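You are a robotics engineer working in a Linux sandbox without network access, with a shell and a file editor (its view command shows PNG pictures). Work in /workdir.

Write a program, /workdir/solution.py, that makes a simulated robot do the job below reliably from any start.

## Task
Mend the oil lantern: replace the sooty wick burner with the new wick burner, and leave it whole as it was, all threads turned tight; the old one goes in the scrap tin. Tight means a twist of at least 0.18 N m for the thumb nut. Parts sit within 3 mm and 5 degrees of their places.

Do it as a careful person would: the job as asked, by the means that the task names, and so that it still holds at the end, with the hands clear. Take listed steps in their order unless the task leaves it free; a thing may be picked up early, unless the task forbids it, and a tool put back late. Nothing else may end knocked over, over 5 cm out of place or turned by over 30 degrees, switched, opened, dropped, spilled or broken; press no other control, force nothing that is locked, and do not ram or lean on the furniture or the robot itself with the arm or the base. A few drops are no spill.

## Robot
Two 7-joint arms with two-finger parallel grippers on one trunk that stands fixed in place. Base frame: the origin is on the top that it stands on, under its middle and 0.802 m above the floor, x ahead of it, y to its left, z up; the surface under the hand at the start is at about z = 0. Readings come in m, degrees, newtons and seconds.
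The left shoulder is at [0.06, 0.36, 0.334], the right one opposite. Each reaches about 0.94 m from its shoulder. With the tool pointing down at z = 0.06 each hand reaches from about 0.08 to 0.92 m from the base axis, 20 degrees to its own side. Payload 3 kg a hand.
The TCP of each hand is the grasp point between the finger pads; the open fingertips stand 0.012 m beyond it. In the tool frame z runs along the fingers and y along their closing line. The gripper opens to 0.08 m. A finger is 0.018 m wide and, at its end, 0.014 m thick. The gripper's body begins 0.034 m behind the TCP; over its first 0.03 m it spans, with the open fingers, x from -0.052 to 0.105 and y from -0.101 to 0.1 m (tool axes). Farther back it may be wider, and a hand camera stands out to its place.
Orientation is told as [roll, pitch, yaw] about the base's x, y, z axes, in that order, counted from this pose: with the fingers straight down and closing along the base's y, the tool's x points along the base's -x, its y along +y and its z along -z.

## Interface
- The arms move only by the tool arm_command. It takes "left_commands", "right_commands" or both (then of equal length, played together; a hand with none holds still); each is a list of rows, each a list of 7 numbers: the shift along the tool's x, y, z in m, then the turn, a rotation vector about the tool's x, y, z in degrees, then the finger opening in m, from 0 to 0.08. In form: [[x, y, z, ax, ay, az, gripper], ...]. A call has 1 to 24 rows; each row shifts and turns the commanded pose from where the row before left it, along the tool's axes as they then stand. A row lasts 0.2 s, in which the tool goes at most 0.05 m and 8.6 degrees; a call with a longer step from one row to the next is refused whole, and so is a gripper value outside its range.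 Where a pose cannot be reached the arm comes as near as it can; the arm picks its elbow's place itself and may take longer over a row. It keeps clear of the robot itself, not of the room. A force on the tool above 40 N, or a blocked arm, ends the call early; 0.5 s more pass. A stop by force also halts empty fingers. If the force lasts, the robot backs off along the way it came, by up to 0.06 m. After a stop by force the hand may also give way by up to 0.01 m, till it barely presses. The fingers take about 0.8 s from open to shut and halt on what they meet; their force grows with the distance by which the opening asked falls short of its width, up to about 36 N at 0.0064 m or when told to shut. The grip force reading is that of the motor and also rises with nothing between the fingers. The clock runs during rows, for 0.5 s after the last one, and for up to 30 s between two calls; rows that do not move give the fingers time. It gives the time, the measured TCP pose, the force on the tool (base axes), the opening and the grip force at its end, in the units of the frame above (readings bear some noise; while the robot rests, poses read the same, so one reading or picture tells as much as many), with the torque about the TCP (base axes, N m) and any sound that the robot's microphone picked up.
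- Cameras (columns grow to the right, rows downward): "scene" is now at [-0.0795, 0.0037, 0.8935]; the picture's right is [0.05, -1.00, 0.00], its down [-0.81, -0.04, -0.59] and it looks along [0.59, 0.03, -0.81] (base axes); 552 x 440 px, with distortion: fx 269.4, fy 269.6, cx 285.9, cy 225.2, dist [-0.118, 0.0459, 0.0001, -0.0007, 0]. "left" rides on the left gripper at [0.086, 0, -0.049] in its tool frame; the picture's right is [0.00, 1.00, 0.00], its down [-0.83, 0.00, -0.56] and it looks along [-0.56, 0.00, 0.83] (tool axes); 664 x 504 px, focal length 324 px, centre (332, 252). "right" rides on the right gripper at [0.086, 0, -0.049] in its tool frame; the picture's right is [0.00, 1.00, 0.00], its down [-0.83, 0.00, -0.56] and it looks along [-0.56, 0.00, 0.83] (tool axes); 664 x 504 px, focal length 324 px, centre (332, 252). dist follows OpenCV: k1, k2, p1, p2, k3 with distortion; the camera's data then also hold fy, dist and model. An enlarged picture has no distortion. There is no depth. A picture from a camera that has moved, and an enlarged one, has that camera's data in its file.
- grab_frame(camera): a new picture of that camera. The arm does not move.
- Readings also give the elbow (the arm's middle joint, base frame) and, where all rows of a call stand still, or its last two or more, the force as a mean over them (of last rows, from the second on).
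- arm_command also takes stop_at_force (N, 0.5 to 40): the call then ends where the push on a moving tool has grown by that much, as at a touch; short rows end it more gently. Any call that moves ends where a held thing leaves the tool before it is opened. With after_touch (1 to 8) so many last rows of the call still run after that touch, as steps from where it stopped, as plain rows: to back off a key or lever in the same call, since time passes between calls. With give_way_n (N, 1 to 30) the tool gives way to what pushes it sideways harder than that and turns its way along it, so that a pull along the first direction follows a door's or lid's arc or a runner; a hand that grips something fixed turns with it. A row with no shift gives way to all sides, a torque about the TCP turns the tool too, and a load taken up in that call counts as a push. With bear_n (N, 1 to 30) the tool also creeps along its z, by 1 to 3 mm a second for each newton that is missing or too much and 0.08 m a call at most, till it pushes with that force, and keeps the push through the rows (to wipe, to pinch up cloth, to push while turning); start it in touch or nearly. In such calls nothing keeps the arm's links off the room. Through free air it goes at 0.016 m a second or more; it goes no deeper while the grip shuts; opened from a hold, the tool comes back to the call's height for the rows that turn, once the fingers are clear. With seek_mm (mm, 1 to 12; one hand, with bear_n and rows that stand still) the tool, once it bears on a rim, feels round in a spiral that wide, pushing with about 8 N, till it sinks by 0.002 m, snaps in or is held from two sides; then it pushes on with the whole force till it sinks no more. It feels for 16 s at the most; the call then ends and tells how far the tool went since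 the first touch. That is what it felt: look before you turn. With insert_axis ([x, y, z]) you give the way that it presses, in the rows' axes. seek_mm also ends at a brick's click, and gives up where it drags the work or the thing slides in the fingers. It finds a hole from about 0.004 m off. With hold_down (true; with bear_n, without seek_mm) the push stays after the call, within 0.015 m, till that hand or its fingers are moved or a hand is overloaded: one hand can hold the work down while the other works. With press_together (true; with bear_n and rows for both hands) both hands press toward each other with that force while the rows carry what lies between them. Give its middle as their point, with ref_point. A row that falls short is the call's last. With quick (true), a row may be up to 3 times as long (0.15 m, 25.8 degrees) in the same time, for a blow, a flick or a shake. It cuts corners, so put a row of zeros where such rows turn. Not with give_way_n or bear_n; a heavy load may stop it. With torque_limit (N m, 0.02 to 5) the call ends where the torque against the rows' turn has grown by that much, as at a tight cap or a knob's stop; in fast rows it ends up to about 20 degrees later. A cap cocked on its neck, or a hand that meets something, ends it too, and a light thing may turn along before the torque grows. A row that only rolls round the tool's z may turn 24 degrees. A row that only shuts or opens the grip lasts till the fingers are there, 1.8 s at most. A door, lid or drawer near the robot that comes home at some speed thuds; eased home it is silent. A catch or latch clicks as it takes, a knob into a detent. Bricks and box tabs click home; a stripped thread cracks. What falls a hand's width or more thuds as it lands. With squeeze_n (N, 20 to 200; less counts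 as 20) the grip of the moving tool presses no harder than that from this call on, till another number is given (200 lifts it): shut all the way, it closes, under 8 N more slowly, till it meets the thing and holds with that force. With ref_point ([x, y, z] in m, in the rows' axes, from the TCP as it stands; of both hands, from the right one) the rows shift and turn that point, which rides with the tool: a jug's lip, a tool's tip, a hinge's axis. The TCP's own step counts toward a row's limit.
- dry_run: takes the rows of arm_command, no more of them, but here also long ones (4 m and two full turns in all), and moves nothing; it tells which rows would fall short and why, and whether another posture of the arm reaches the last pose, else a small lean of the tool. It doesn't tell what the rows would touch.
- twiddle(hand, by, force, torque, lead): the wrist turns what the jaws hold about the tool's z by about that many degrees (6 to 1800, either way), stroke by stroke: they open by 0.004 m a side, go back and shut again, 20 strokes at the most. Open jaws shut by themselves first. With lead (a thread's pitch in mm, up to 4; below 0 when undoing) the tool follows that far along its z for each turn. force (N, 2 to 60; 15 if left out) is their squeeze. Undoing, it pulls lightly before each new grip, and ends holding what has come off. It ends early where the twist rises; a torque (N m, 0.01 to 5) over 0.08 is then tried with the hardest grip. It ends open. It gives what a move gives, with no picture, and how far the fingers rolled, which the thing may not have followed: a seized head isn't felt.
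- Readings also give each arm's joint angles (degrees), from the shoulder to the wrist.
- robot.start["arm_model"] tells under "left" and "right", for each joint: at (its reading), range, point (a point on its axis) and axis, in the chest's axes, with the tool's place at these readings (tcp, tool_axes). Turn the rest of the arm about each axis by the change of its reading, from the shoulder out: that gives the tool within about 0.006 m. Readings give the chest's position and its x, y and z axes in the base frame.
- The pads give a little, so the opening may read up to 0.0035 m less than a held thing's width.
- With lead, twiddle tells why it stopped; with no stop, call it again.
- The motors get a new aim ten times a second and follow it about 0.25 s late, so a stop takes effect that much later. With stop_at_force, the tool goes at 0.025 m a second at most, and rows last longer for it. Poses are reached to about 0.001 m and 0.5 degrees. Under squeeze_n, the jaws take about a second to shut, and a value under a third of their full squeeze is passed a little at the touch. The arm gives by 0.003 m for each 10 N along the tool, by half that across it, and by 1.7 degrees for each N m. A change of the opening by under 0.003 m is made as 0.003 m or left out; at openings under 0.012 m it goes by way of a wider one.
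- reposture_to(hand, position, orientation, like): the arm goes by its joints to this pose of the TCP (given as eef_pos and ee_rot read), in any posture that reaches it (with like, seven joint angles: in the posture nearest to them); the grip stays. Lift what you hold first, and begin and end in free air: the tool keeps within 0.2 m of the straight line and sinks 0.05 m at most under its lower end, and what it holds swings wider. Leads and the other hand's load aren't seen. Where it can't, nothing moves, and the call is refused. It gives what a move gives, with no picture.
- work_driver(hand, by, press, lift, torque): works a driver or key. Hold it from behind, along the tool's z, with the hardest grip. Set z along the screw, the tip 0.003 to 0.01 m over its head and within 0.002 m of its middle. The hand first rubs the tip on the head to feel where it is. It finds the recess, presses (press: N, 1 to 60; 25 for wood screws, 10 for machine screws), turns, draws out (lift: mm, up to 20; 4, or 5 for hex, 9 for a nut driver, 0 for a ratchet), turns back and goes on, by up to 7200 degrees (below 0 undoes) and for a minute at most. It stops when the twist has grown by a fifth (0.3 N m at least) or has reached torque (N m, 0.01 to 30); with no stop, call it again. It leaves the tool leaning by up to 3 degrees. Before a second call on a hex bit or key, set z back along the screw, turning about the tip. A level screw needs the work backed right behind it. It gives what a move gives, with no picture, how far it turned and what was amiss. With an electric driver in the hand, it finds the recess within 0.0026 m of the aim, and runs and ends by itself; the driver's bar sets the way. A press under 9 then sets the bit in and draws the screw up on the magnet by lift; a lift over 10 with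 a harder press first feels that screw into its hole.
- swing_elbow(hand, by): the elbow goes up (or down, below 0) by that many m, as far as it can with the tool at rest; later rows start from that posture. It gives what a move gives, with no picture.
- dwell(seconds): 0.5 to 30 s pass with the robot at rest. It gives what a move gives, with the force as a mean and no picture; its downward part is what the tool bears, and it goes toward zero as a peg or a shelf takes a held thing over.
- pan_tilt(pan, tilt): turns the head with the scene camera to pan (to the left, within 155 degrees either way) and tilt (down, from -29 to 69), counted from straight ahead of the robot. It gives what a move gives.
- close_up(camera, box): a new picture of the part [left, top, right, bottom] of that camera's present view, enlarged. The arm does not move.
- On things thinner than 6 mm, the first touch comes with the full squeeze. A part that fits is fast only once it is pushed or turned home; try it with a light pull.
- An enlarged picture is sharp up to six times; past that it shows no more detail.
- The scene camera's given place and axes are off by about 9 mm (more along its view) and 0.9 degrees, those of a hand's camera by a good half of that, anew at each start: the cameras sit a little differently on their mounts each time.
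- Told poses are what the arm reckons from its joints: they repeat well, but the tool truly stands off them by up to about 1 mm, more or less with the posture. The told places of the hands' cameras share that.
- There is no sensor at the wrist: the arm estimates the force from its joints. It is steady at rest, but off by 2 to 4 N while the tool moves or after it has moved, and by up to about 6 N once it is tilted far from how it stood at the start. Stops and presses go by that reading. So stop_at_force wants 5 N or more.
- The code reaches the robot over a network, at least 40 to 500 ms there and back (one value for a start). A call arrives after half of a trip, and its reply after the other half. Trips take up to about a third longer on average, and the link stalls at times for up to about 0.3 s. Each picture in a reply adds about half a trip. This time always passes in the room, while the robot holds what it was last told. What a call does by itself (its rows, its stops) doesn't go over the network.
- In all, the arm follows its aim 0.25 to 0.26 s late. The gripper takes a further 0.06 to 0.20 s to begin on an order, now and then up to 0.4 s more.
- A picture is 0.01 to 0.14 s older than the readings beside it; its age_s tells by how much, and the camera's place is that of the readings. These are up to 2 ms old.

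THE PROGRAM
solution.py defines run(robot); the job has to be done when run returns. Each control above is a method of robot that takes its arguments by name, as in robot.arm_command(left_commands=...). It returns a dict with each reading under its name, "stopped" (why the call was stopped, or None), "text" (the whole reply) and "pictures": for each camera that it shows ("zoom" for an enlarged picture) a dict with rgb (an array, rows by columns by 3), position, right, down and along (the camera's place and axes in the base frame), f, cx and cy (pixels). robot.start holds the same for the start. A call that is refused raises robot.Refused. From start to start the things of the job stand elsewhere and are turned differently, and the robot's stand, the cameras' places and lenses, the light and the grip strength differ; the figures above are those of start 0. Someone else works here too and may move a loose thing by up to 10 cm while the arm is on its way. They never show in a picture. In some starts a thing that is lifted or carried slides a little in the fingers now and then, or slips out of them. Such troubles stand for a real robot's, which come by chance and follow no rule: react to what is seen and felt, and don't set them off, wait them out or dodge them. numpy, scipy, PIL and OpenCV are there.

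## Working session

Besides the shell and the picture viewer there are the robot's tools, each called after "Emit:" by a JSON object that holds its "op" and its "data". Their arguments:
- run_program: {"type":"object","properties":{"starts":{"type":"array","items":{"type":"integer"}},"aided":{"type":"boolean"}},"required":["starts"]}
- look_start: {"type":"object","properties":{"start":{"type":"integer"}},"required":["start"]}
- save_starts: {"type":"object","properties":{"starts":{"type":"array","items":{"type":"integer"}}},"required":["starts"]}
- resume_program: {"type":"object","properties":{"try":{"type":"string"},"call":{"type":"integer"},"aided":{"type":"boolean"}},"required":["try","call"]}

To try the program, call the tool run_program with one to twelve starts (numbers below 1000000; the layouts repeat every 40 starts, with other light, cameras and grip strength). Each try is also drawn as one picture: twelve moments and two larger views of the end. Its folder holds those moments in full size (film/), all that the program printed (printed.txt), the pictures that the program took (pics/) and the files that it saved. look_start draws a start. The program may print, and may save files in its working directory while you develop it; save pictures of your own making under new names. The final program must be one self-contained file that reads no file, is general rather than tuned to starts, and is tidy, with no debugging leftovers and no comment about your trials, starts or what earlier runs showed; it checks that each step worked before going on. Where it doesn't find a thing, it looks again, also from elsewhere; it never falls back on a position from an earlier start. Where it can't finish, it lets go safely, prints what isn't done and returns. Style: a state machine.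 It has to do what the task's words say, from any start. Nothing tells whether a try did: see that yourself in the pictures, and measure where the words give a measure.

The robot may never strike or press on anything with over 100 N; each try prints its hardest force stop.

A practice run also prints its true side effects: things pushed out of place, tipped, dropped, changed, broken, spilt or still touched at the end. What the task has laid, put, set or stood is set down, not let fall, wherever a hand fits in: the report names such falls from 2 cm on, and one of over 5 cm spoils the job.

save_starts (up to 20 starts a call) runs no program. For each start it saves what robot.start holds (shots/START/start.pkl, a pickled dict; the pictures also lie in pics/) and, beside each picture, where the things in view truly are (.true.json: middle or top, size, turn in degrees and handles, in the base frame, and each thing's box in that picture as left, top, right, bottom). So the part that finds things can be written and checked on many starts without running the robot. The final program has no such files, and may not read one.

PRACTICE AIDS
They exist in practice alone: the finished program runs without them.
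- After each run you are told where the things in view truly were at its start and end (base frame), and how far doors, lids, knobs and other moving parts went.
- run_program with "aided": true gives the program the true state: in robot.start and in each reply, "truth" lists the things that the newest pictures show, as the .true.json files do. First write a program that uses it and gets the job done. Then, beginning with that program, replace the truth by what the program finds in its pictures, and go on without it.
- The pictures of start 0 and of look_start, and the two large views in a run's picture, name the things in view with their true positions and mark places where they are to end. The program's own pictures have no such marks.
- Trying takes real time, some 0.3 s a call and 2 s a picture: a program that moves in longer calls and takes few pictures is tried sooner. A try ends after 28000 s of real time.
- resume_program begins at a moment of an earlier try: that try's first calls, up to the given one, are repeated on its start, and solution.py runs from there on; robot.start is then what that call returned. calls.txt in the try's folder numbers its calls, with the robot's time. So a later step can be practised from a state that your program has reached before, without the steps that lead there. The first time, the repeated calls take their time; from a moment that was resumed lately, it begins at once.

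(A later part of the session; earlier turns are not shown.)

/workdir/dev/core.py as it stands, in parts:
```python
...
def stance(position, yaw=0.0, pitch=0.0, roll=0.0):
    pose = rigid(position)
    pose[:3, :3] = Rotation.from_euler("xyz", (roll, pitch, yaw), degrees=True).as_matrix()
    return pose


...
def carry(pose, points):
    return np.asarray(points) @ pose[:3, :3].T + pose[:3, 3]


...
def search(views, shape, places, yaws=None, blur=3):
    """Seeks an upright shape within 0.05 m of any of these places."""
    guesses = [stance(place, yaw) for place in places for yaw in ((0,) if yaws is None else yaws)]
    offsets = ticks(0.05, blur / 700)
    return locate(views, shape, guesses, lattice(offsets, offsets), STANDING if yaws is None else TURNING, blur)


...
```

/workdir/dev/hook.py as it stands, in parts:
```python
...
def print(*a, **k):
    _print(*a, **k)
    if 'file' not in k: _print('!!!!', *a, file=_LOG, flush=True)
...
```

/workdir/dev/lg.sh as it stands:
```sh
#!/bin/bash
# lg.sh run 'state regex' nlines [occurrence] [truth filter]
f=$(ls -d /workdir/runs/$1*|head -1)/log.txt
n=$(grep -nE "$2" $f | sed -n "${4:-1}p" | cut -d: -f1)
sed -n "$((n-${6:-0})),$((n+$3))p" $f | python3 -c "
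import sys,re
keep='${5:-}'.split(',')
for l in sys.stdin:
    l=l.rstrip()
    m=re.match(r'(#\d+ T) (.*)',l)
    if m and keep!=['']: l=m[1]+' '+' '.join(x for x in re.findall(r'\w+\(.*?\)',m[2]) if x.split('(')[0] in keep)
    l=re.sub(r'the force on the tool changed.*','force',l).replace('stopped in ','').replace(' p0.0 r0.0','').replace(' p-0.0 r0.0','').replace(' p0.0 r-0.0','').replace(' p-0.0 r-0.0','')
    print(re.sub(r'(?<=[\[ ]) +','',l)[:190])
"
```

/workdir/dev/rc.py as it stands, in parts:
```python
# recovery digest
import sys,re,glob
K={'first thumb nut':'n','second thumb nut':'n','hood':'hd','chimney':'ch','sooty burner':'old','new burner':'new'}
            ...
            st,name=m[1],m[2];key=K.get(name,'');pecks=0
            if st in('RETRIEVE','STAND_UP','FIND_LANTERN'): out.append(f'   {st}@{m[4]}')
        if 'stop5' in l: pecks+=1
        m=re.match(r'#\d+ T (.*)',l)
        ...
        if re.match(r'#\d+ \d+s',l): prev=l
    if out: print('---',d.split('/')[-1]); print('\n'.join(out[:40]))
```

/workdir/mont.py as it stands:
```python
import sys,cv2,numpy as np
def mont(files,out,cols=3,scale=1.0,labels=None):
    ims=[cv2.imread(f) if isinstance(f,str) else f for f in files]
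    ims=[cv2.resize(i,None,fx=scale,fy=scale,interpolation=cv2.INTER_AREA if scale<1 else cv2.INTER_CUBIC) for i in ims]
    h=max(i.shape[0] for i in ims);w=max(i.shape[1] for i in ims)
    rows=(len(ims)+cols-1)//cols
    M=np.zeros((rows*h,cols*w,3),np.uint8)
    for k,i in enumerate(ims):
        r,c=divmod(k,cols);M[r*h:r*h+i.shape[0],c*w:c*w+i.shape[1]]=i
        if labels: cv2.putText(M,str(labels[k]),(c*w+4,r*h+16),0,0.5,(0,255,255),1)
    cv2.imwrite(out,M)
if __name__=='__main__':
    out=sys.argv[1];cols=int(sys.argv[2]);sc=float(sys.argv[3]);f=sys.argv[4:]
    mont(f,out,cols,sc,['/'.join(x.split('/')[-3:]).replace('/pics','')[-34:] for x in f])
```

```bash
cd /workdir/dev; sed -i "s/st in('RETRIEVE','STAND_UP','FIND_LANTERN')/st in('RETRIEVE','STAND_UP','FIND_LANTERN','SHOVE')/; s/        if 'stop5' in l/        if l.startswith('TESTDROP'): out.append(l[:50])\n        if 'stop5' in l/; s/out\[:40\]/out[:int(os.environ.get('N',24))]/; s/^import sys,re,glob/import sys,re,glob,os/" rc.py; N=16 python3 rc.py 036
```

```text
--- 036_start0
TESTDROP chimney False 0.03327501475299135
PARK: the chimney slipped out of the fingers #259 at [565, -247, 282]
    [84] q0.17 17.0s tilt57 head92 mid[ 573. -231. 57.] T ch(427,-244,-11 y-174 t94)
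    [85] q0.46 38.5s tilt86 head-81 mid[ 427. -245. 31.] T ch(427,-244,-11 y-174 t94)
    [86] q0.47 16.6s tilt86 head-81 mid[ 426. -244. 32.] T ch(427,-244,-11 y-174 t94)
   RETRIEVE@279
   SHOVE@279
SHOVE: there is no room to get at the chimney #278 at [480, -273, 203]
    [87] q0.55 26.0s tilt86 head-81 mid[ 427. -245. 31.] T ch(427,-244,-11 y-174 t94)
   RETRIEVE@286
   SHOVE@286
SHOVE: there is no room to get at the chimney #285 at [472, -339, 203]
    [88] q0.52 21.2s tilt86 head-81 mid[ 427. -245. 31.] T ch(427,-244,-11 y-174 t94)
   RETRIEVE@294
   SHOVE@294
SHOVE: there is no room to get at the chimney #293 at [491, -315, 203]
--- 036_start31
   #315 FIT  J11,11,18,113,-4,57,-30  heard: thud
TESTDROP chimney False 0.059342537898416994
FIT: the chimney slipped out of the fingers #316 at [583, -84, 283]
    [96] q0.54 23.5s tilt90 head14 mid[ 691. -122. 37.] T ch(691,-123,4 y-76 t90)
   RETRIEVE@323
   STAND_UP@331
    [97] q0.65 16.2s tilt90 head-13 mid[ 622. -496. 37.] T ch(621,-497,4 y-104 t90)
   RETRIEVE@345
   STAND_UP@353
    [98] q0.52 15.3s tilt179 head22 mid[ 663. -506. 59.] T ch(663,-506,10 y59)
FIT: the second thumb nut slipped out of the fingers #589 at [697, -127, 232]
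    [151] q0.83 5.7s tilt3 head-81 mid[ 717. -134. 18.] T n(565,-192,155 y159) n(717,-134,10 y112)
   second thumb nut: 3 presses
--- 036_start32
TESTDROP chimney False 0.036364690277388804
PARK: the chimney slipped out of the fingers #253 at [514, -93, 281]
    [82] q0.18 20.5s tilt63 head-5 mid[499. -46. 60.] T ch(650,-73,0 y122 t90)
   RETRIEVE@260
RETRIEVE: the hand was stopped on its way #264 at [535, -50, 159]
    [83] q0.12 18.2s tilt92 head169 mid[497. -82. 35.] T ch(650,-73,0 y122 t90)
    [84] q0.48 49.1s tilt91 head-147 mid[651. -74. 38.] T ch(650,-73,0 y122 t90)
    [85] q0.49 17.1s tilt90 head33 mid[650. -72. 38.] T ch(650,-73,0 y122 t90)
   RETRIEVE@285
   STAND_UP@293
    [86] q0.59 14.6s tilt90 head165 mid[ 496. -480. 38.] T ch(496,-480,0 y76 t90)
   RETRIEVE@307
   STAND_UP@315
    [87] q0.49 15.1s tilt1 head140 mid[ 538. -481. 60.] T ch(537,-481,10 y-143)
PICK_UP: the first thumb nut does not stand where it should #411 at [651, -66, 227]
    [109] q0.84 5.6s tilt4 head-77 mid[731. 35. 18.] T n(731,34,10 y-96) n(684,40,10 y118)
--- 036_start33
   #315 FIT  J9,3,13,123,-1,54,-20  heard: thud
TESTDROP chimney False 0.10828771099809348
FIT: the chimney slipped out of the fingers #316 at [568, -161, 282]
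    [96] q0.48 25.2s tilt1 head-136 mid[ 566. -163. 60.] T ch(565,-164,10 y77)
--- 036_start34
PICK_UP: the chimney slipped out of the fingers #306 at [572, 83, 157]
    [94] q0.40 20.9s tilt1 head-89 mid[571. 81. 60.] T ch(572,80,10 y-171)
   #325 FIT  J18,27,27,92,-14,64,10  heard: thud
TESTDROP chimney False 0.18710584264482644
FIT: the chimney slipped out of the fingers #326 at [578, 75, 282]
    [97] q0.39 20.5s tilt1 head-90 mid[577. 74. 61.] T ch(577,73,10 y-172)
FIT: the chimney does not go into its place #402 at [667, -93, 160]
   chimney: 28 presses
   STAND_UP@403
    [103] q0.52 15.8s tilt179 head54 mid[ 576. -456. 59.] T ch(575,-457,10 y144)
--- 036_start36
   #316 FIT  J10,-3,13,130,1,53,-20  heard: thud
TESTDROP chimney False 0.08136974823277442
FIT: the chimney slipped out of the fingers #317 at [528, -154, 283]
    [96] q0.40 26.5s tilt91 head70 mid[ 518. -188. 38.] T ch(517,-188,8 y160 t90)
   RETRIEVE@324
   STAND_UP@332
    [97] q0.41 22.4s tilt179 head25 mid[ 493. -261. 59.] T ch(491,-261,10 y18)
FIT: the chimney does not go into its place #414 at [563, -77, 150]
   chimney: 28 presses
   STAND_UP@415
    [103] q0.38 20.5s tilt90 head-36 mid[590. -39. 79.] T ch(483,-263,10 y16)
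   RETRIEVE@428
RETRIEVE: the hand was stopped on its way #434 at [557, -15, 131]
    [104] q0.20 21.7s tilt89 head174 mid[ 574. -116. 34.] T ch(483,-263,10 y16)
   RETRIEVE@441
   SHOVE@441
--- 036_start38
   #302 FIT  J11,2,7,124,-0,54,8  heard: thud
TESTDROP chimney False 0.15029583123238763
FIT: the chimney slipped out of the fingers #303 at [576, -189, 282]
    [92] q0.36 23.9s tilt179 head24 mid[ 575. -188. 60.] T ch(573,-189,10 y155)
   second thumb nut: 7 presses
--- 036_start39
   #258 PARK  J11,24,24,95,-11,63,-3  heard: thud
TESTDROP chimney False 0.13182379886167164
PARK: the chimney slipped out of the fingers #259 at [631, -20, 281]
    [84] q0.41 16.6s tilt1 head-111 mid[631. -19. 60.] T ch(631,-20,10 y75)
FIT: the new burner slipped out of the fingers #297 at [608, -147, 215]
    [90] q0.76 7.1s tilt0 head-69 mid[ 591. -147. 33.] T new(591,-147,10 y173)
```

View /workdir/runs/036_start0/film.png

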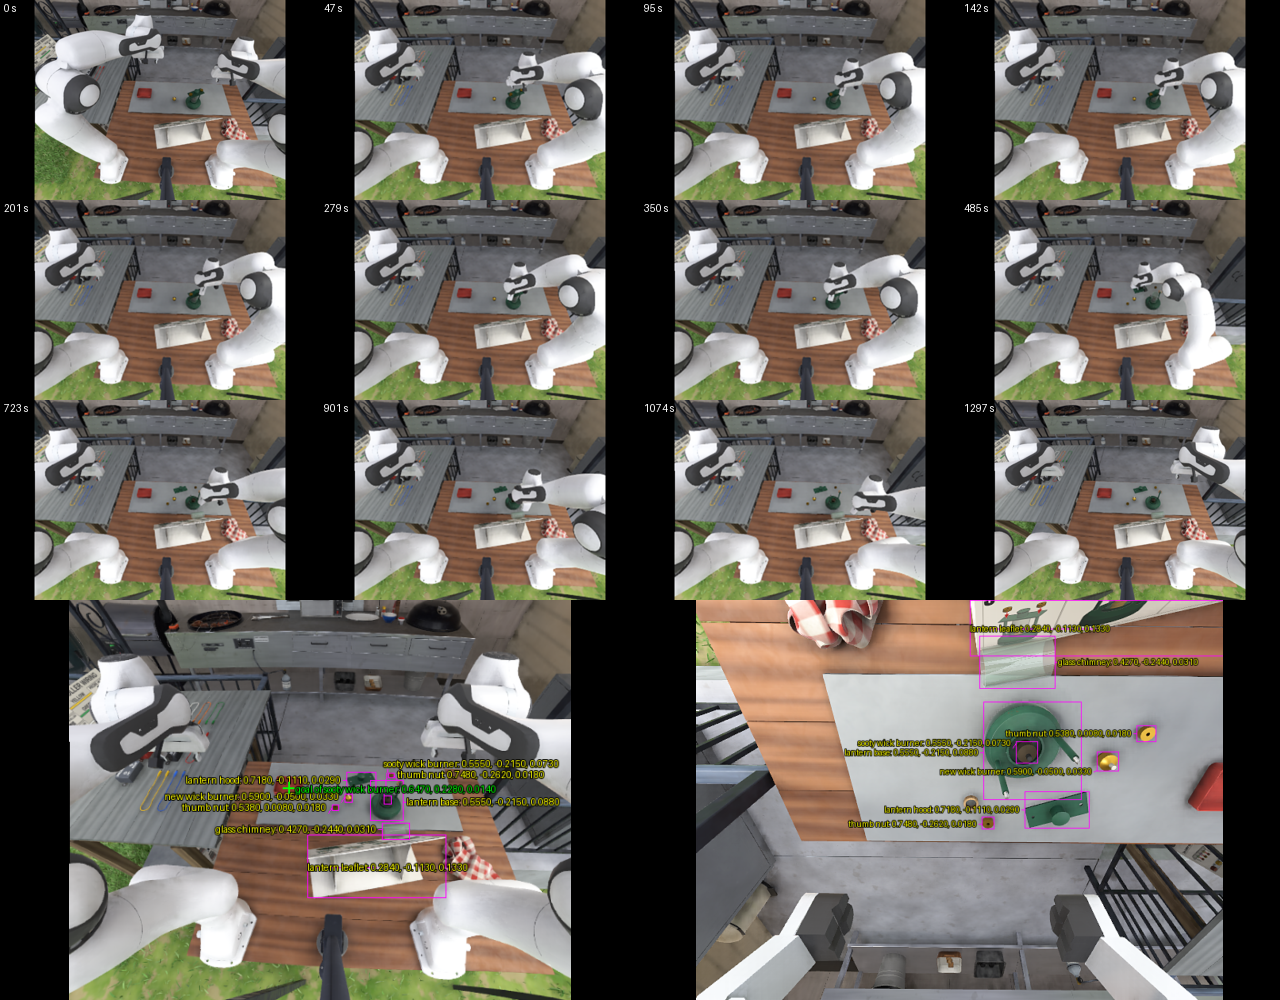

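```bash
cd /workdir/dev; ./lg.sh 036_start34 '== PICK_UP chimney' 44 3 ch,L,new | cut -c1-150; echo; ./lg.sh 036_start36 '== PICK_UP chimney' 36 2 ch,L,new | cut -c1-150
```

```text
== PICK_UP chimney t=685 call 333
#334 711s r 22r (525.2,45.1,203.0) y30.1 e[0.3 -0.7 0.1] [0. 0.1 0. ] F[-1. 1.4 -0.8] Tz0.11 w80.1/80 J17,22,26,111,-12,50,19
#335 T L(662,-92,10 y131) new(662,-92,50 y24) ch(577,73,10 y-172)
 [98] see_standing.search [335] (578.6,75.2,10.0) y0.0 q0.43 0.0s
#336 713s r 6r (578.7,75.2,203.0) y30.0 e[-0.2 0.3 -0.4] [0.1 0.1 0. ] F[-2.4 1.2 -1. ] Tz-0.02 w80.1/80 J20,32,24,95,-15,56,19
#337 715s r 6r (578.6,75.3,145.0) y30.0 e[0.2 -0.1 -0.1] [0.1 0.1 0. ] F[-1.3 0.5 -0.9] Tz0.1 w80.1/80 J20,37,23,96,-18,50,21
#338 T L(662,-92,10 y131) new(662,-92,50 y24) ch(577,73,10 y-172)
 [99] see_standing.search [338] (578.5,75.9,10.0) y0.0 q0.30 0.1s
#339 718s r 13r (578.5,75.9,101.0) y30.0 e[0.3 0.5 0.2] [0.1 0.1 0. ] F[-2.2 2.5 -0.3] Tz0.07 w80.1/80 J21,42,22,96,-20,46,22 stop8
#340 720s r 2r (578.7,76.2,101.1) y30.0 e[0.3 0. 0.2] [-0.4 0.1 0. ] F[-1.5 2.4 -0.2] Tz0.06 w54.9/0 J21,42,22,96,-20,46,22 sque20
#341 723s r 11r (578.7,76.2,121.1) y30.0 e[0.1 -0.6 -0.1] [0.1 0.1 0. ] F[-1.2 1.4 -1.3] Tz0.0 w54.3/0 J21,40,22,96,-19,48,21 stop12
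#342 728s r 21r (578.7,75.9,282.3) y30.1 p0.1 r-0.0 e[-0.7 -0.3 0.3] [0. 0. 0.] F[-2.1 0.7 -3. ] Tz-0.07 w54.3/0 J19,27,26,91,-13,65,17
== FIT chimney t=728 call 342
#343 732s r 16r (715.7,-104.9,282.3) y-13.8 e[-1.3 -0.7 0.1] [-0.2 -0.2 0.2] F[-1.7 1.9 -1.7] Tz0.15 w54.3/0 J11,30,14,84,-7,66,39
#344 T L(662,-92,10 y131) new(662,-92,50 y24) ch(712,-105,181 y142 t1)
 [100] see_held.locate [344] (712.4,-104.1,180.5) y-14.0 p-0.3 r0.2 q0.70 0.0s
 [101] see_held.locate [344] (712.3,-103.9,180.5) y-14.0 p-0.2 r0.4 q0.73 0.2s
 grasp (-2.6,0.3,-102.1) y0.0 p-0.1 r0.0
 [102] see_lantern.fit [344] (662.6,-91.2,10.0) y131.2 q0.90 0.0s
#345 734s r 7r (665.2,-92.2,282.3) y-13.8 p0.1 r-0.0 e[-0.3 0.5 0.1] [-0.2 -0.3 0.2] F[-2.5 2.5 -0.4] Tz0.13 w54.3/0 J11,23,15,96,-6,62,42
#346 738s r 15r (665.1,-92.1,227.8) y-13.9 e[-0.1 -0. -0.2] [-0.1 -0.2 0.2] F[-1.5 0.7 -1.5] Tz0.09 w54.3/0 J10,26,16,99,-8,56,43 stop8
#347 742s r 15r (665.2,-92.1,173.1) y-13.8 p0.1 r0.0 e[-0.8 -0.3 0.1] [-0.2 0.2 -0.3] F[-2.3 0.7 -2.3] Tz0.13 w54.3/0 J11,31,15,100,-10,50,44 stop8
#348 744s r 8r (665.2,-92.2,166.0) y-13.8 p0.1 r0.0 e[0.3 0.1 -0.1] [0.2 0.2 -0. ] F[-2.4 0.7 -2.2] Tz0.15 w54.3/0 J11,32,15,100,-10,50,44 stop8
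#349 746s r 11r (665.3,-92.1,150.0) y-13.7 p0.2 r0.0 e[0. 0.1 10.4] [0.1 -0. -0. ] F[-2.9 0.5 -0.8] Tz0.06 w54.3/0 J11,32,15,101,-10,49,44 stop5 row 7
#350 747s r 7r (665.3,-92.1,150.2) y-13.7 p0.2 r0.0 e[0.5 -0.1 10. ] [0.1 -0. -0. ] F[-3. 0.6 -0.8] Tz0.04 w54.3/0 J11,32,14,101,-10,49,44 stop5 row 4
#351 749s r 7r (665.3,-92.1,165.1) y-13.7 p0.2 r0.0 e[-0.3 0. -0.1] [0.1 0.1 -0. ] F[-3. 1. -2.] Tz0.02 w54.3/0 J11,31,15,101,-10,49,44
#352 751s r 5r (664.9,-91.8,166.1) y-13.8 p0.1 r0.0 e[0.3 -0.3 -0.4] [0.2 0.2 -0. ] F[-2.8 1.3 -2. ] Tz0.0 w54.3/0 J11,31,15,101,-10,50,44 stop8
#353 753s r 11r (665.0,-92.0,149.9) y-13.7 p0.2 r0.0 e[0.4 -0. 10.3] [0.1 0.1 -0. ] F[-2.4 1.5 -0.3] Tz0.04 w54.3/0 J11,32,14,101,-10,49,44 stop5 row 
#354 754s r 7r (665.0,-92.0,150.0) y-13.7 p0.2 r0.0 e[0.5 -0.2 10.1] [0.1 0.1 -0. ] F[-2.7 1.5 -0.2] Tz0.04 w54.3/0 J11,32,14,101,-10,49,44 stop5 row 
#355 756s r 7r (665.0,-92.0,165.1) y-13.7 p0.2 r0.0 e[0.1 -0.3 -0.2] [0.1 0.1 -0. ] F[-3.9 1.3 -1.5] Tz0.11 w54.3/0 J11,31,14,101,-10,49,43
#356 758s r 5r (665.3,-92.8,166.1) y-13.8 p0.1 r-0.0 e[-0.6 0.6 -0.6] [-0.3 -0.3 0. ] F[-3.8 1.6 -1.2] Tz0.13 w54.3/0 J11,31,14,101,-10,49,44 stop8
#357 760s r 11r (665.0,-92.5,149.8) y-14.0 e[0.7 -0.4 10. ] [-0.1 -0.2 0. ] F[-2.9 1.9 0. ] Tz0.1 w54.3/0 J11,32,14,101,-10,48,44 stop5 row 7 : force
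#358 761s r 7r (665.0,-92.5,150.2) y-14.0 e[0.2 0. 9.7] [-0.1 -0.3 0.1] F[-2.5 2.3 0.2] Tz0.1 w54.3/0 J11,32,14,101,-10,48,44 stop5 row 4 : force
#359 763s r 7r (665.0,-92.5,165.1) y-14.0 e[-0.2 -0.2 -0.3] [-0.1 -0.2 0. ] F[-2.2 1.8 -2.5] Tz0.07 w54.3/0 J11,31,14,101,-10,49,44
#360 765s r 5r (665.7,-91.6,166.1) y-13.8 p0.1 r-0.0 e[-0.1 -0.1 -0.1] [0. 0. -0.1] F[-2.1 1.3 -3. ] Tz0.08 w54.3/0 J11,31,14,100,-10,49,44 stop8
#361 767s r 11r (665.6,-91.6,150.0) y-13.8 p0.1 r-0.1 e[0.3 0.2 10.5] [0. 0. 0.1] F[-3. 0.7 -0.5] Tz0.12 w54.0/0 J11,32,14,100,-10,49,44 stop5 row 6 :
#362 768s r 7r (665.6,-91.6,150.3) y-13.8 p0.1 r-0.1 e[0.8 0.4 10.2] [0. 0. 0.1] F[-2.6 0.7 -0.4] Tz0.13 w54.0/0 J11,32,14,100,-10,49,44 stop5 row 3 :
#363 770s r 7r (665.6,-91.6,165.1) y-13.8 p0.1 r-0.1 e[0.1 0. -0.3] [0. 0. -0.] F[-2.4 0.5 -2.7] Tz0.12 w54.0/0 J11,32,14,100,-10,49,44
#364 772s r 5r (664.3,-92.3,166.1) y-13.8 p0.1 r0.0 e[0.5 0.4 -0.1] [0. 0. -0.1] F[-1.9 0.3 -2.7] Tz0.12 w54.0/0 J11,31,14,101,-10,49,44 stop8
#365 774s r 11r (664.5,-92.1,150.0) y-13.8 p0.1 r-0.0 e[0.8 -0.1 10.2] [0. 0.1 -0.1] F[-1.9 1.2 -0.8] Tz0.16 w54.0/0 J11,32,14,101,-10,49,44 stop5 row
#366 775s r 7r (664.5,-92.1,150.0) y-13.8 p0.1 r-0.0 e[0.1 0. 10.2] [0. 0.1 -0.1] F[-1.4 2.2 -1.3] Tz0.14 w54.0/0 J11,32,14,101,-10,49,44 stop5 row 4 
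#367 777s r 7r (664.5,-92.1,165.1) y-13.8 p0.1 r-0.0 e[-0. -0.1 -0.1] [0. 0. -0.1] F[-1.5 1.6 -3.2] Tz0.08 w54.0/0 J11,31,14,101,-10,49,44
#368 779s r 5r (666.0,-92.7,166.0) y-13.8 p0.1 r-0.0 e[0.6 0.1 -0.1] [0. 0. -0.1] F[-1.4 1.1 -3.4] Tz0.08 w54.0/0 J11,31,14,100,-10,49,43 stop8
#369 780s r 11r (666.3,-92.7,150.0) y-13.8 p0.1 r-0.1 e[0.3 -0.2 9.9] [0. 0. -0.] F[-0.6 1.4 -0.5] Tz0.14 w54.0/0 J11,32,14,100,-10,49,44 stop5 row 5 
#370 782s r 7r (666.3,-92.7,150.3) y-13.8 p0.1 r-0.1 e[0.6 -0.3 9.5] [0. 0.1 -0. ] F[-0.6 1.4 -0.1] Tz0.14 w54.0/0 J11,32,14,100,-10,49,44 stop5 row 3

== PICK_UP chimney t=725 call 345
#346 753s r 20r (434.9,-273.8,203.0) y13.0 e[-0.1 0. -0.5] [-0.3 0. -0.1] F[0.6 -0.5 -1.3] Tz0.13 w80.1/80 J-7,-17,21,157,9,39,-6
#347 T L(561,-79,10 y115) new(561,-79,50 y1) ch(491,-261,10 y18)
 [98] see_standing.search [347] (492.7,-260.3,10.0) y0.0 q0.43 0.0s
#348 755s r 6r (492.7,-260.3,203.0) y13.0 e[-0.3 -0. -0. ] [-0.3 0. -0.1] F[0.2 -0.9 0.5] Tz0.15 w80.1/80 J-9,-6,22,147,4,39,-2
#349 756s r 6r (492.7,-260.3,145.0) y13.0 e[0.1 0.1 -0. ] [0.2 0. -0.1] F[0.5 -0.1 1.5] Tz0.21 w80.1/80 J-10,3,22,148,-2,29,2
#350 T L(561,-79,10 y115) new(561,-79,50 y1) ch(491,-261,10 y18)
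 [99] see_standing.search [350] (493.8,-260.8,10.0) y0.0 q0.32 0.0s
#351 760s r 13r (493.8,-260.8,101.0) y13.0 e[0. 0.2 0.6] [0.2 0. -0.1] F[1. 0.2 0.7] Tz0.14 w80.1/80 J-8,10,20,148,-9,23,6 stop8
#352 762s r 2r (493.8,-260.7,101.3) y13.1 e[-0.1 0.2 0.3] [0.2 0. -0.1] F[0.7 0.1 0.5] Tz0.14 w54.9/0 J-8,10,20,148,-9,23,6 sque20
#353 765s r 11r (493.8,-260.7,121.3) y13.1 e[-0.4 0.2 -0.4] [0.2 0. -0.1] F[0. 1.7 -2. ] Tz0.04 w54.9/0 J-9,7,21,148,-6,26,4 stop12
#354 770s r 21r (493.6,-260.6,282.6) y13.2 p-0.0 r-0.1 e[0. -0.3 -0.1] [0.1 0. -0. ] F[0.7 0.2 -1.8] Tz-0.09 w54.9/0 J-8,-15,20,142,6,52,-5
== FIT chimney t=770 call 354
#355 774s r 17r (570.5,-24.5,282.6) y80.1 e[0.8 -0.9 0.8] [-0.3 -0.4 0.1] F[-0.3 0. -0.4] Tz0.14 w54.9/0 J3,16,32,108,-9,58,-40
#356 T L(561,-79,10 y115) new(561,-79,50 y1) ch(571,-27,192 y84)
 [100] see_held.locate [356] (570.9,-26.8,191.3) y79.8 p-0.4 r0.2 q0.38 0.0s
 [101] see_held.locate [356] (569.7,-33.7,203.3) y79.8 p5.9 r0.3 q0.40 0.2s
 grasp (-1.9,-0.2,-91.9) y0.0 p0.0 r0.1
 [102] see_lantern.fit [356] (560.8,-78.8,10.0) y115.1 q0.88 0.1s
#357 776s r 7r (560.8,-76.9,283.0) y80.1 p0.0 r-0.1 e[0.3 -0.1 0.3] [-0.3 0.1 0.2] F[0.7 1.4 -0.5] Tz0.07 w54.9/0 J-1,9,32,116,-6,56,-46
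#358 780s r 17r (560.9,-77.0,223.1) y80.0 e[0.4 -0.1 0.2] [-0.2 -0. 0.1] F[0.7 -0.4 -0.9] Tz0.14 w54.9/0 J0,14,30,120,-9,49,-44 stop8
#359 784s r 17r (560.8,-76.9,163.0) y80.1 p0.0 r-0.1 e[0.1 -0.3 0.1] [0.1 0.1 -0.1] F[0.1 -0.8 0.7] Tz0.17 w54.9/0 J2,20,28,122,-14,41,-41 stop8
#360 786s r 8r (560.8,-76.9,155.9) y80.1 p-0.0 r-0.1 e[0.4 -0.3 -0.1] [0.1 0.1 -0.1] F[0.7 -0.3 0.2] Tz0.12 w54.9/0 J2,21,28,122,-15,40,-40 stop8
#361 788s r 11r (561.0,-77.1,139.9) y80.1 p0.0 r-0.2 e[0.2 0.2 10.2] [0.1 0.1 -0. ] F[0.3 0.3 1.2] Tz0.23 w54.9/0 J3,22,27,122,-16,40,-40 stop5 row 7 
#362 790s r 7r (561.1,-77.1,139.9) y80.1 p0.0 r-0.2 e[0.6 0.6 9.8] [-0. 0.1 -0. ] F[0.3 0.4 1.3] Tz0.2 w54.9/0 J3,22,27,121,-16,40,-40 stop5 row 3 : f
#363 792s r 7r (561.1,-77.1,154.9) y80.1 p0.0 r-0.2 e[0. -0.1 0.1] [0.1 0.1 -0. ] F[0.6 -0.2 -1.5] Tz0.19 w54.9/0 J2,21,27,122,-15,40,-40
#364 793s r 5r (560.5,-76.6,155.9) y80.1 p0.0 r-0.1 e[-0.1 -0.2 0.2] [0. 0.1 -0.1] F[0.5 0. -1.8] Tz0.08 w54.9/0 J2,21,28,122,-15,40,-40 stop8
#365 795s r 11r (560.5,-76.7,140.0) y80.1 p0.1 r-0.1 e[0.1 0.2 10.3] [0.1 -0.1 -0.1] F[1.3 -0.3 1.3] Tz0.16 w54.9/0 J3,22,27,122,-16,40,-40 stop5 row 
#366 796s r 7r (560.5,-76.8,140.1) y80.1 p0.1 r-0.1 e[0.4 0.3 10.1] [0.1 0. 0. ] F[0.5 -0.5 1.5] Tz0.17 w54.9/0 J3,22,27,122,-16,40,-40 stop5 row 3 : 
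#367 798s r 7r (560.5,-76.7,154.9) y80.1 p0.1 r-0.1 e[0. 0.1 -0.6] [0. 0. -0.1] F[-0.5 -1.5 -1.1] Tz0.12 w54.9/0 J2,21,27,122,-15,40,-40
#368 800s r 5r (560.8,-77.5,155.9) y80.1 p-0.0 r-0.1 e[-0.3 0.6 -0.2] [0. 0.1 -0.1] F[-0.2 -1.7 -1.7] Tz0.09 w54.9/0 J2,21,27,122,-15,40,-40 stop8
#369 802s r 11r (560.7,-77.2,139.8) y80.1 p0.0 r-0.2 e[-0. 0.5 10.3] [0.1 0.1 -0. ] F[-1. -1.3 0.3] Tz0.04 w54.9/0 J3,22,27,122,-16,40,-40 stop5 row 6
#370 803s r 7r (560.7,-77.3,139.9) y80.1 p0.0 r-0.2 e[0.4 0.4 10. ] [0. -0.1 0.2] F[-0.8 -0.5 0.7] Tz0.12 w54.9/0 J3,22,27,122,-15,40,-40 stop5 row 3 
#371 805s r 7r (560.7,-77.2,154.9) y80.1 p0.0 r-0.2 e[0.3 0.3 -0.5] [0. -0. 0.1] F[-0.8 -0.3 -0.8] Tz0.08 w54.9/0 J2,21,27,122,-15,40,-40
#372 807s r 5r (561.3,-76.3,156.0) y80.1 p0.0 r-0.1 e[-0.2 -0.6 -0.1] [0. -0. -0.] F[-1.3 -0.8 -0.9] Tz0.0 w54.9/0 J2,21,27,122,-15,40,-40 stop8
#373 809s r 11r (561.2,-76.6,139.9) y80.1 p0.0 r-0.1 e[0.3 0.4 10. ] [0. -0. -0.] F[-1.6 -0.1 0.7] Tz0.12 w54.9/0 J3,22,27,121,-15,40,-40 stop5 row 6 
#374 810s r 7r (561.2,-76.6,139.7) y80.1 p0.0 r-0.1 e[0.3 0.6 10.1] [0. -0.1 0.1] F[-0.7 0.7 1.7] Tz0.14 w54.9/0 J3,22,27,121,-15,40,-40 stop5 row 3 :
```

```bash
cd /workdir/dev; ./lg.sh 036_start34 'does not go' 42 1 ch,L,new 2 | cut -c1-150 | grep -v "^#.* r [0-9]*r.*J.*[0-9]$" ; echo; grep -c stop5 ../runs/03[16]*/log.txt | tr '\n' ' '; python3 - <<'E'
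import glob,re
for d in sorted(glob.glob('/workdir/runs/03[146]*'))+sorted(glob.glob('/workdir/runs/02[78]*')):
    st=None;out=[]
    for l in open(d+'/log.txt'):
        m=re.match(r'== (\w+) (.*) t=',l)
        if m:
            if st: out.append(f'{st}:{n}')
            st=m[2].split()[0][:3] if m[1]=='FIT' else None;n=0
        if 'stop5' in l and st: n+=1
    print(d.split('/')[-1],*out)
E
```

```text
#401 837s r 11r (666.8,-92.6,149.8) y-13.8 p0.1 r0.0 e[0.3 0. 9.7] [-0. -0. -0.1] F[-0.8 1.6 0.8] Tz0.09 w54.0/0 J12,32,13,100,-9,49,43 stop5 row 7 : 
#402 838s r 7r (666.8,-92.6,149.9) y-13.8 p0.1 r0.0 e[0.3 0. 9.6] [-0. 0.1 -0. ] F[-0.7 1.7 0.6] Tz0.11 w54.0/0 J12,32,13,100,-9,49,43 stop5 row 3 : f
!!!! FIT: the chimney does not go into its place
== NEXT_TASK chimney t=838 call 402
== STAND_UP chimney t=843 call 403
== HUNT chimney t=862 call 409
#412 T L(662,-92,10 y131) new(662,-92,50 y24) ch(575,-457,10 y144)
#414 T L(662,-92,10 y131) new(662,-92,50 y24) ch(575,-457,10 y144)
#416 T L(662,-92,10 y131) new(662,-92,50 y24) ch(575,-457,10 y144)
 [103] see_fallen.locate [412, 414, 416] (575.2,-456.6,109.5) y93.6 p-0.5 r179.6 q0.52 15.8s tilt179 head54 mid[576. -456. 59.]
== PICK_UP chimney t=876 call 416
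#419 T L(662,-92,10 y131) new(662,-92,50 y24) ch(575,-457,10 y144)
 [104] see_standing.search [419] (576.7,-457.2,10.0) y0.0 q0.46 0.1s
#422 T L(662,-92,10 y131) new(662,-92,50 y24) ch(575,-457,10 y144)
 [105] see_standing.search [422] (574.8,-456.9,10.0) y0.0 q0.48 0.1s
== FIT chimney t=917 call 426
#428 T L(662,-92,10 y131) new(662,-92,50 y24) ch(715,-105,191 y141)
 [106] see_held.locate [428] (715.7,-104.0,191.3) y-13.5 p-0.0 r0.4 q0.79 0.0s
 [107] see_held.locate [428] (715.8,-104.1,191.3) y-13.5 p-0.1 r0.3 q0.80 0.3s
 grasp (-0.2,0.5,-91.3) y0.0 p0.0 r0.3
 [108] see_lantern.fit [428] (662.5,-91.8,10.0) y131.2 q0.89 0.1s

../runs/031_start13/log.txt:12 ../runs/031_start14/log.txt:14 ../runs/031_start15/log.txt:12 ../runs/031_start16/log.txt:10 ../runs/031_start17/log.txt:10 ../runs/031_start18/log.txt:10 ../runs/031_start19/log.txt:1 ../runs/031_start20/log.txt:10 ../runs/031_start21/log.txt:5 ../runs/031_start22/log.txt:39 ../runs/031_start23/log.txt:15 ../runs/031_start24/log.txt:10 ../runs/036_start0/log.txt:3 ../runs/036_start31/log.txt:15 ../runs/036_start32/log.txt:12 ../runs/036_start33/log.txt:10 ../runs/036_start34/log.txt:40 ../runs/036_start36/log.txt:42 ../runs/036_start38/log.txt:16 ../runs/036_start39/log.txt:9 031_start13 new:1 chi:1 hoo:1 fir:1 sec:2
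031_start14 new:1 chi:1 hoo:1 fir:1 sec:5
031_start15 new:2 chi:3 hoo:0 hoo:1 fir:1 sec:1
031_start16 new:1 chi:1 hoo:1 fir:1 sec:1
031_start17 new:1 chi:1 hoo:1 fir:1 sec:1
031_start18 new:1 chi:1 hoo:1 fir:1 sec:1
031_start19
031_start20 new:1 chi:1 hoo:1 fir:1 sec:1
031_start21
031_start22 new:2 chi:28 chi:1 hoo:1 fir:1 sec:1
031_start23 new:1 chi:4 hoo:1 fir:0 fir:1 sec:3
031_start24 new:1 chi:1 hoo:1 fir:1 sec:1
034_start21 new:0
034_start25 new:0 new:1 chi:3 hoo:1 fir:0 fir:1 sec:1
034_start26
036_start0
036_start31 new:1 chi:0 chi:1 hoo:1 fir:1 sec:0 sec:3
036_start32 new:1 chi:1 hoo:1 fir:1 sec:1
036_start33 new:1 chi:0 chi:1 hoo:1 fir:1 sec:1
036_start34 new:1 chi:0 chi:28 chi:1 hoo:1 fir:2 sec:1
036_start36 new:1 chi:0 chi:28 chi:3 hoo:1 fir:1 sec:1
036_start38 new:1 chi:0 chi:1 hoo:1 fir:1 sec:7
036_start39 new:0 new:1 chi:1 hoo:1 fir:1 sec:1
027_start0 new:1 chi:3 hoo:1 fir:1
027_start2 new:1 chi:5 hoo:1 fir:1 sec:1
027_start3 new:1 chi:9 hoo:1 fir:6 sec:1
027_start5 new:1 chi:1 hoo:1 fir:1 sec:1
028_start1 new:1 chi:1 hoo:1 fir:1 sec:1
028_start10 new:1 chi:1 hoo:1 fir:1 sec:2
028_start11 new:1 chi:28 chi:7 hoo:1 fir:1 sec:2
028_start12 new:1 chi:15 hoo:1 fir:1 sec:1
028_start6 new:1 chi:3 hoo:1 fir:1 sec:1
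028_start7 new:1 chi:1 hoo:1 fir:1 sec:1
028_start8 new:1 chi:1 hoo:1 fir:4 sec:1
028_start9 new:1 chi:25 hoo:1 fir:1 sec:1
```

```bash
cd /workdir/dev; cat > ch.py <<'E'
import glob,re,sys,numpy as np
from core import *
for d in sum([sorted(glob.glob(f'/workdir/runs/{r}*')) for r in sys.argv[1:]],[]):
    L=open(d+'/log.txt').read().split('\n')
    for i,l in enumerate(L):
        if not l.startswith('== FIT chimney'): continue
        j=next(k for k in range(i+1,len(L)) if L[k].startswith('=='))
        B=L[i:j];n=sum('stop5' in x for x in B)
        if not n: continue
        k=max(k for k,x in enumerate(B) if 'grasp (' in x)
        T=[x for x in B[:k] if re.match(r'#\d+ T',x)][-1]
        num=lambda s: np.array([float(v) for v in re.findall(r'-?\d+\.?\d*',s)])
        Lt=num(re.search(r'L\((.*?)\)',T)[1]);ct=num(re.search(r'ch\((.*?)\)',T)[1])
        g=num(B[k]);Le=num(re.search(r'\] (\(.*?\))',[x for x in B[k:] if 'see_lantern' in x][-1])[1])
        cands=[num(re.search(r'\] (\(.*q\S+)',x)[1]) for x in B[k-2:k]]
        c=cands[1] if cands[1][6]>cands[0][6]+.08 else cands[0]
        mid=carry(stance(c[:3],*c[3:6]),(0,0,50))
        R=stance((0,0,0),c[3])[:2,:2]
        P=[x for x in B if 'stop5' in x];p0,p1=[num(x.split('(')[1].split(')')[0])+num(x.split('e[')[1].split(']')[0]) for x in (P[0],P[-1])]
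        print(d.split('/')[-1],n,'chE',np.round((mid[:2]-ct[:2])@R,1),'z',round(c[2]-ct[2],1),'t',ct[4:],'LE',np.round((Le[:2]-Lt[:2])@R,1),'rel',np.round((mid[:2]-ct[:2]-Le[:2]+Lt[:2])@R,1),'found at',np.round((p1-p0)[:2]@R,1),'g',g[:3],'q',cands[0][6],cands[1][6],'p',cands[1][4:6])
E
python3 ch.py 028 031 034 036
```

```text
028_start1 1 chE [-1. -0.] z -0.1 t [] LE [-0.3  0.1] rel [-0.7 -0.1] found at [0. 0.] g [ -0.1   0.5 -91.2] q 0.62 0.71 p [0.  0.2]
028_start10 1 chE [-1.2 -0.4] z -0.3 t [] LE [-0.   0.4] rel [-1.1 -0.8] found at [0. 0.] g [ -2.1  -0.  -91.8] q 0.57 0.58 p [-0.7  0.1]
028_start11 28 chE [-0.9  0. ] z 0.6 t [] LE [0.7 0.4] rel [-1.6 -0.3] found at [ 0.2 -1.8] g [ -2.8  -0.  -91.3] q 0.44 0.51 p [1.8 0. ]
028_start11 7 chE [ 1.9 -0.3] z -2.4 t [1.] LE [0.8 0.5] rel [ 1.  -0.8] found at [-0.5  0. ] g [ -1.3  -0.2 -93.4] q 0.4 0.51 p [1.1 0.1]
028_start12 15 chE [-0.7 -0. ] z -0.2 t [] LE [ 0.3 -0. ] rel [-1.  0.] found at [-1.5  0.2] g [ -0.2  -0.4 -91.4] q 0.56 0.61 p [ 1.  -0.2]
028_start6 3 chE [-1.2  0.6] z 0.0 t [1.] LE [-0.4  0.7] rel [-0.9 -0.1] found at [-0.4  0.3] g [ -1.9  -0.7 -91.4] q 0.59 0.76 p [-0.3 -0.3]
028_start7 1 chE [0.8 0.6] z 0.1 t [1.] LE [-0.3  0.4] rel [1.1 0.2] found at [0. 0.] g [ -2.   -0.  -91.2] q 0.53 0.64 p [ 0.7 -0.4]
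028_start8 1 chE [-0.6  0.6] z -0.1 t [1.] LE [0.  0.4] rel [-0.6  0.1] found at [0. 0.] g [ -2.5  -0.2 -91.1] q 0.62 0.73 p [-0.1 -0.4]
028_start9 25 chE [-0.3  0.5] z 1.7 t [] LE [ 0.5 -0.1] rel [-0.9  0.6] found at [-1.9 -1. ] g [ -2.7  -0.1 -90.5] q 0.55 0.6 p [ 1.1 -0.4]
031_start13 1 chE [-0.9 -0.6] z -0.3 t [] LE [-0.6 -1. ] rel [-0.2  0.5] found at [0. 0.] g [ -2.    0.1 -90.9] q 0.71 0.71 p [-0.1  0.1]
031_start14 1 chE [1.5 0.2] z 0.4 t [1.] LE [1.4 0.2] rel [ 0. -0.] found at [0. 0.] g [  0.1  -0.4 -91.4] q 0.3 0.61 p [ 0.5 -0.4]
031_start15 3 chE [-0.4  0.6] z 0.8 t [] LE [0.3 1. ] rel [-0.7 -0.4] found at [ 0.1 -0.1] g [ -3.4   0.  -91. ] q 0.6 0.61 p [ 0.1 -0.1]
031_start16 1 chE [0.3 0.6] z 0.0 t [] LE [0.9 0.2] rel [-0.6  0.4] found at [0. 0.] g [ -0.4  -0.3 -91.2] q 0.78 0.79 p [ 0.1 -0.2]
031_start17 1 chE [-0.5  0.8] z -0.2 t [] LE [0.2 0.9] rel [-0.7 -0. ] found at [0. 0.] g [ -0.1  -0.2 -91.5] q 0.74 0.77 p [-0.3  0.1]
031_start18 1 chE [-0.6  0.6] z 0.5 t [] LE [-0.3 -0.1] rel [-0.3  0.7] found at [0. 0.] g [ -2.3   0.  -90.8] q 0.57 0.67 p [-0.1 -0.1]
031_start20 1 chE [0.8 0. ] z -0.2 t [1.] LE [-0.3  0.2] rel [ 1.  -0.2] found at [0. 0.] g [ -3.   -0.8 -90.8] q 0.33 0.46 p [ 1.3 -0.2]
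031_start22 28 chE [-0.2 -0.3] z 0.6 t [] LE [-0.1 -0. ] rel [-0.1 -0.3] found at [ 1.7 -0.1] g [ -2.8   0.1 -90.7] q 0.72 0.74 p [0.1 0.1]
031_start22 1 chE [ 0.9 -0.1] z 2.1 t [4.] LE [-0.1 -0. ] rel [ 1. -0.] found at [0. 0.] g [ -8.3  -0.2 -90.5] q 0.38 0.64 p [4.6 0.1]
031_start23 4 chE [-0.6  0.9] z 2.2 t [] LE [0.8 0.3] rel [-1.4  0.6] found at [-0.4 -0. ] g [ -1.5  -0.4 -89.6] q 0.52 0.52 p [ 0.2 -0.2]
031_start24 1 chE [-0.1 -0.5] z 0.3 t [1.] LE [-0.3  0.1] rel [ 0.1 -0.6] found at [0. 0.] g [ -3.   -0.2 -90.3] q 0.78 0.78 p [ 0.2 -0.3]
034_start25 3 chE [-0.7  0.5] z 1.8 t [] LE [-0.2  0.7] rel [-0.5 -0.2] found at [-0.7  0.2] g [ -3.5   0.2 -89.8] q 0.51 0.52 p [0.4 0.5]
036_start31 1 chE [-0.3 -0.2] z 0.4 t [] LE [0.7 0.3] rel [-1.  -0.5] found at [0. 0.] g [ -1.1  -0.3 -91.3] q 0.68 0.7 p [-0.6  0.1]
036_start32 1 chE [-0.3  0.5] z 0.3 t [] LE [0.2 0.8] rel [-0.5 -0.4] found at [0. 0.] g [ -2.5   0.1 -90.9] q 0.72 0.76 p [-0.1 -0. ]
036_start33 1 chE [ 1.8 -0.5] z -0.9 t [] LE [0.7 0.6] rel [ 1.1 -1.1] found at [0. 0.] g [ -1.   -0.7 -91.9] q 0.44 0.52 p [-2.6  0.5]
036_start34 28 chE [-0.1  0.8] z -0.5 t [1.] LE [0.4 0.9] rel [-0.5 -0.1] found at [ 1.9 -0.1] g [  -2.6    0.3 -102.1] q 0.7 0.73 p [-0.2  0.4]
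036_start34 1 chE [0.4 0.8] z 0.3 t [] LE [0.4 0.3] rel [0.  0.5] found at [0. 0.] g [ -0.2   0.5 -91.3] q 0.79 0.8 p [-0.1  0.3]
036_start36 28 chE [-0.2 -0. ] z -0.7 t [] LE [0.2 0.2] rel [-0.3 -0.3] found at [ 0.2 -1.4] g [ -1.9  -0.2 -91.9] q 0.38 0.4 p [5.9 0.3]
036_start36 3 chE [ 0.1 -0.1] z 0.1 t [] LE [ 0.3 -0.2] rel [-0.3  0.1] found at [0.3 0.6] g [ -0.1  -0.1 -91. ] q 0.49 0.5 p [0.1 0.1]
036_start38 1 chE [-0.2 -0.4] z 0.4 t [] LE [ 0.9 -0.3] rel [-1.1 -0.1] found at [0. 0.] g [ -2.1  -0.2 -90.5] q 0.65 0.75 p [-0.   0.3]
036_start39 1 chE [-0.2  0. ] z 0.6 t [1.] LE [0.8 0. ] rel [-1.  0.] found at [0. 0.] g [ -2.6   0.6 -90.8] q 0.67 0.74 p [-0.5  0.3]
```

```bash
cd /workdir/dev; ./lg.sh 036_start36 'does not go' 90 1 ch | grep -E "==|see_|!!" | cut -c1-170; python3 ov.py 3 0.5 036_start36/103:0,103:1,103:2,97:0,97:1,97:2
```

```text
!!!! FIT: the chimney does not go into its place
== NEXT_TASK chimney t=879 call 414
== STAND_UP chimney t=883 call 415
== HUNT chimney t=899 call 421
 [103] see_fallen.locate [424, 426, 428] (549.7,-10.1,79.3) y54.5 p-0.0 r89.8 q0.38 20.5s tilt90 head-36 mid[590. -39. 79.]
== RETRIEVE chimney t=914 call 428
!!!! RETRIEVE: the hand was stopped on its way
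== NEXT_TASK chimney t=950 call 434
== HUNT chimney t=953 call 435
 [104] see_fallen.locate [437, 439, 441] (623.7,-121.0,33.8) y-96.3 p3.0 r89.3 q0.20 21.7s tilt89 head174 mid[574. -116. 34.]
== RETRIEVE chimney t=964 call 441
== SHOVE chimney t=964 call 441
!!!! SHOVE: there is no room to get at the chimney
== NEXT_TASK chimney t=964 call 441
== HUNT chimney t=964 call 441
 [105] see_fallen.locate [444, 446, 448] (591.7,-55.4,84.7) y-10.0 p-4.2 r121.3 q0.14 22.1s tilt121 head-97 mid[586. -98. 59.]
 [106] see_fallen.locate [444, 446, 448, 451, 453, 455] (484.1,-264.8,10.3) y99.7 p0.9 r-0.1 q0.49 35.7s tilt1 head108 mid[484. -264. 60.]
 [107] see_fallen.locate [457, 459, 461] (483.5,-263.0,109.3) y87.5 p-0.4 r179.3 q0.45 11.8s tilt179 head28 mid[484. -263. 59.]
== PICK_UP chimney t=1087 call 461
 [108] see_standing.search [463] (484.6,-262.9,10.0) y0.0 q0.44 0.0s
 [109] see_standing.search [466] (483.2,-263.2,10.0) y0.0 q0.46 0.0s
== FIT chimney t=1121 call 470
 [110] see_held.locate [472] (569.0,-24.2,190.1) y80.2 p0.3 r0.1 q0.49 0.0s
 [111] see_held.locate [472] (569.1,-24.1,190.3) y80.2 p0.1 r0.1 q0.50 0.2s
 [112] see_lantern.fit [472] (561.3,-78.7,10.0) y115.0 q0.88 0.1s
```

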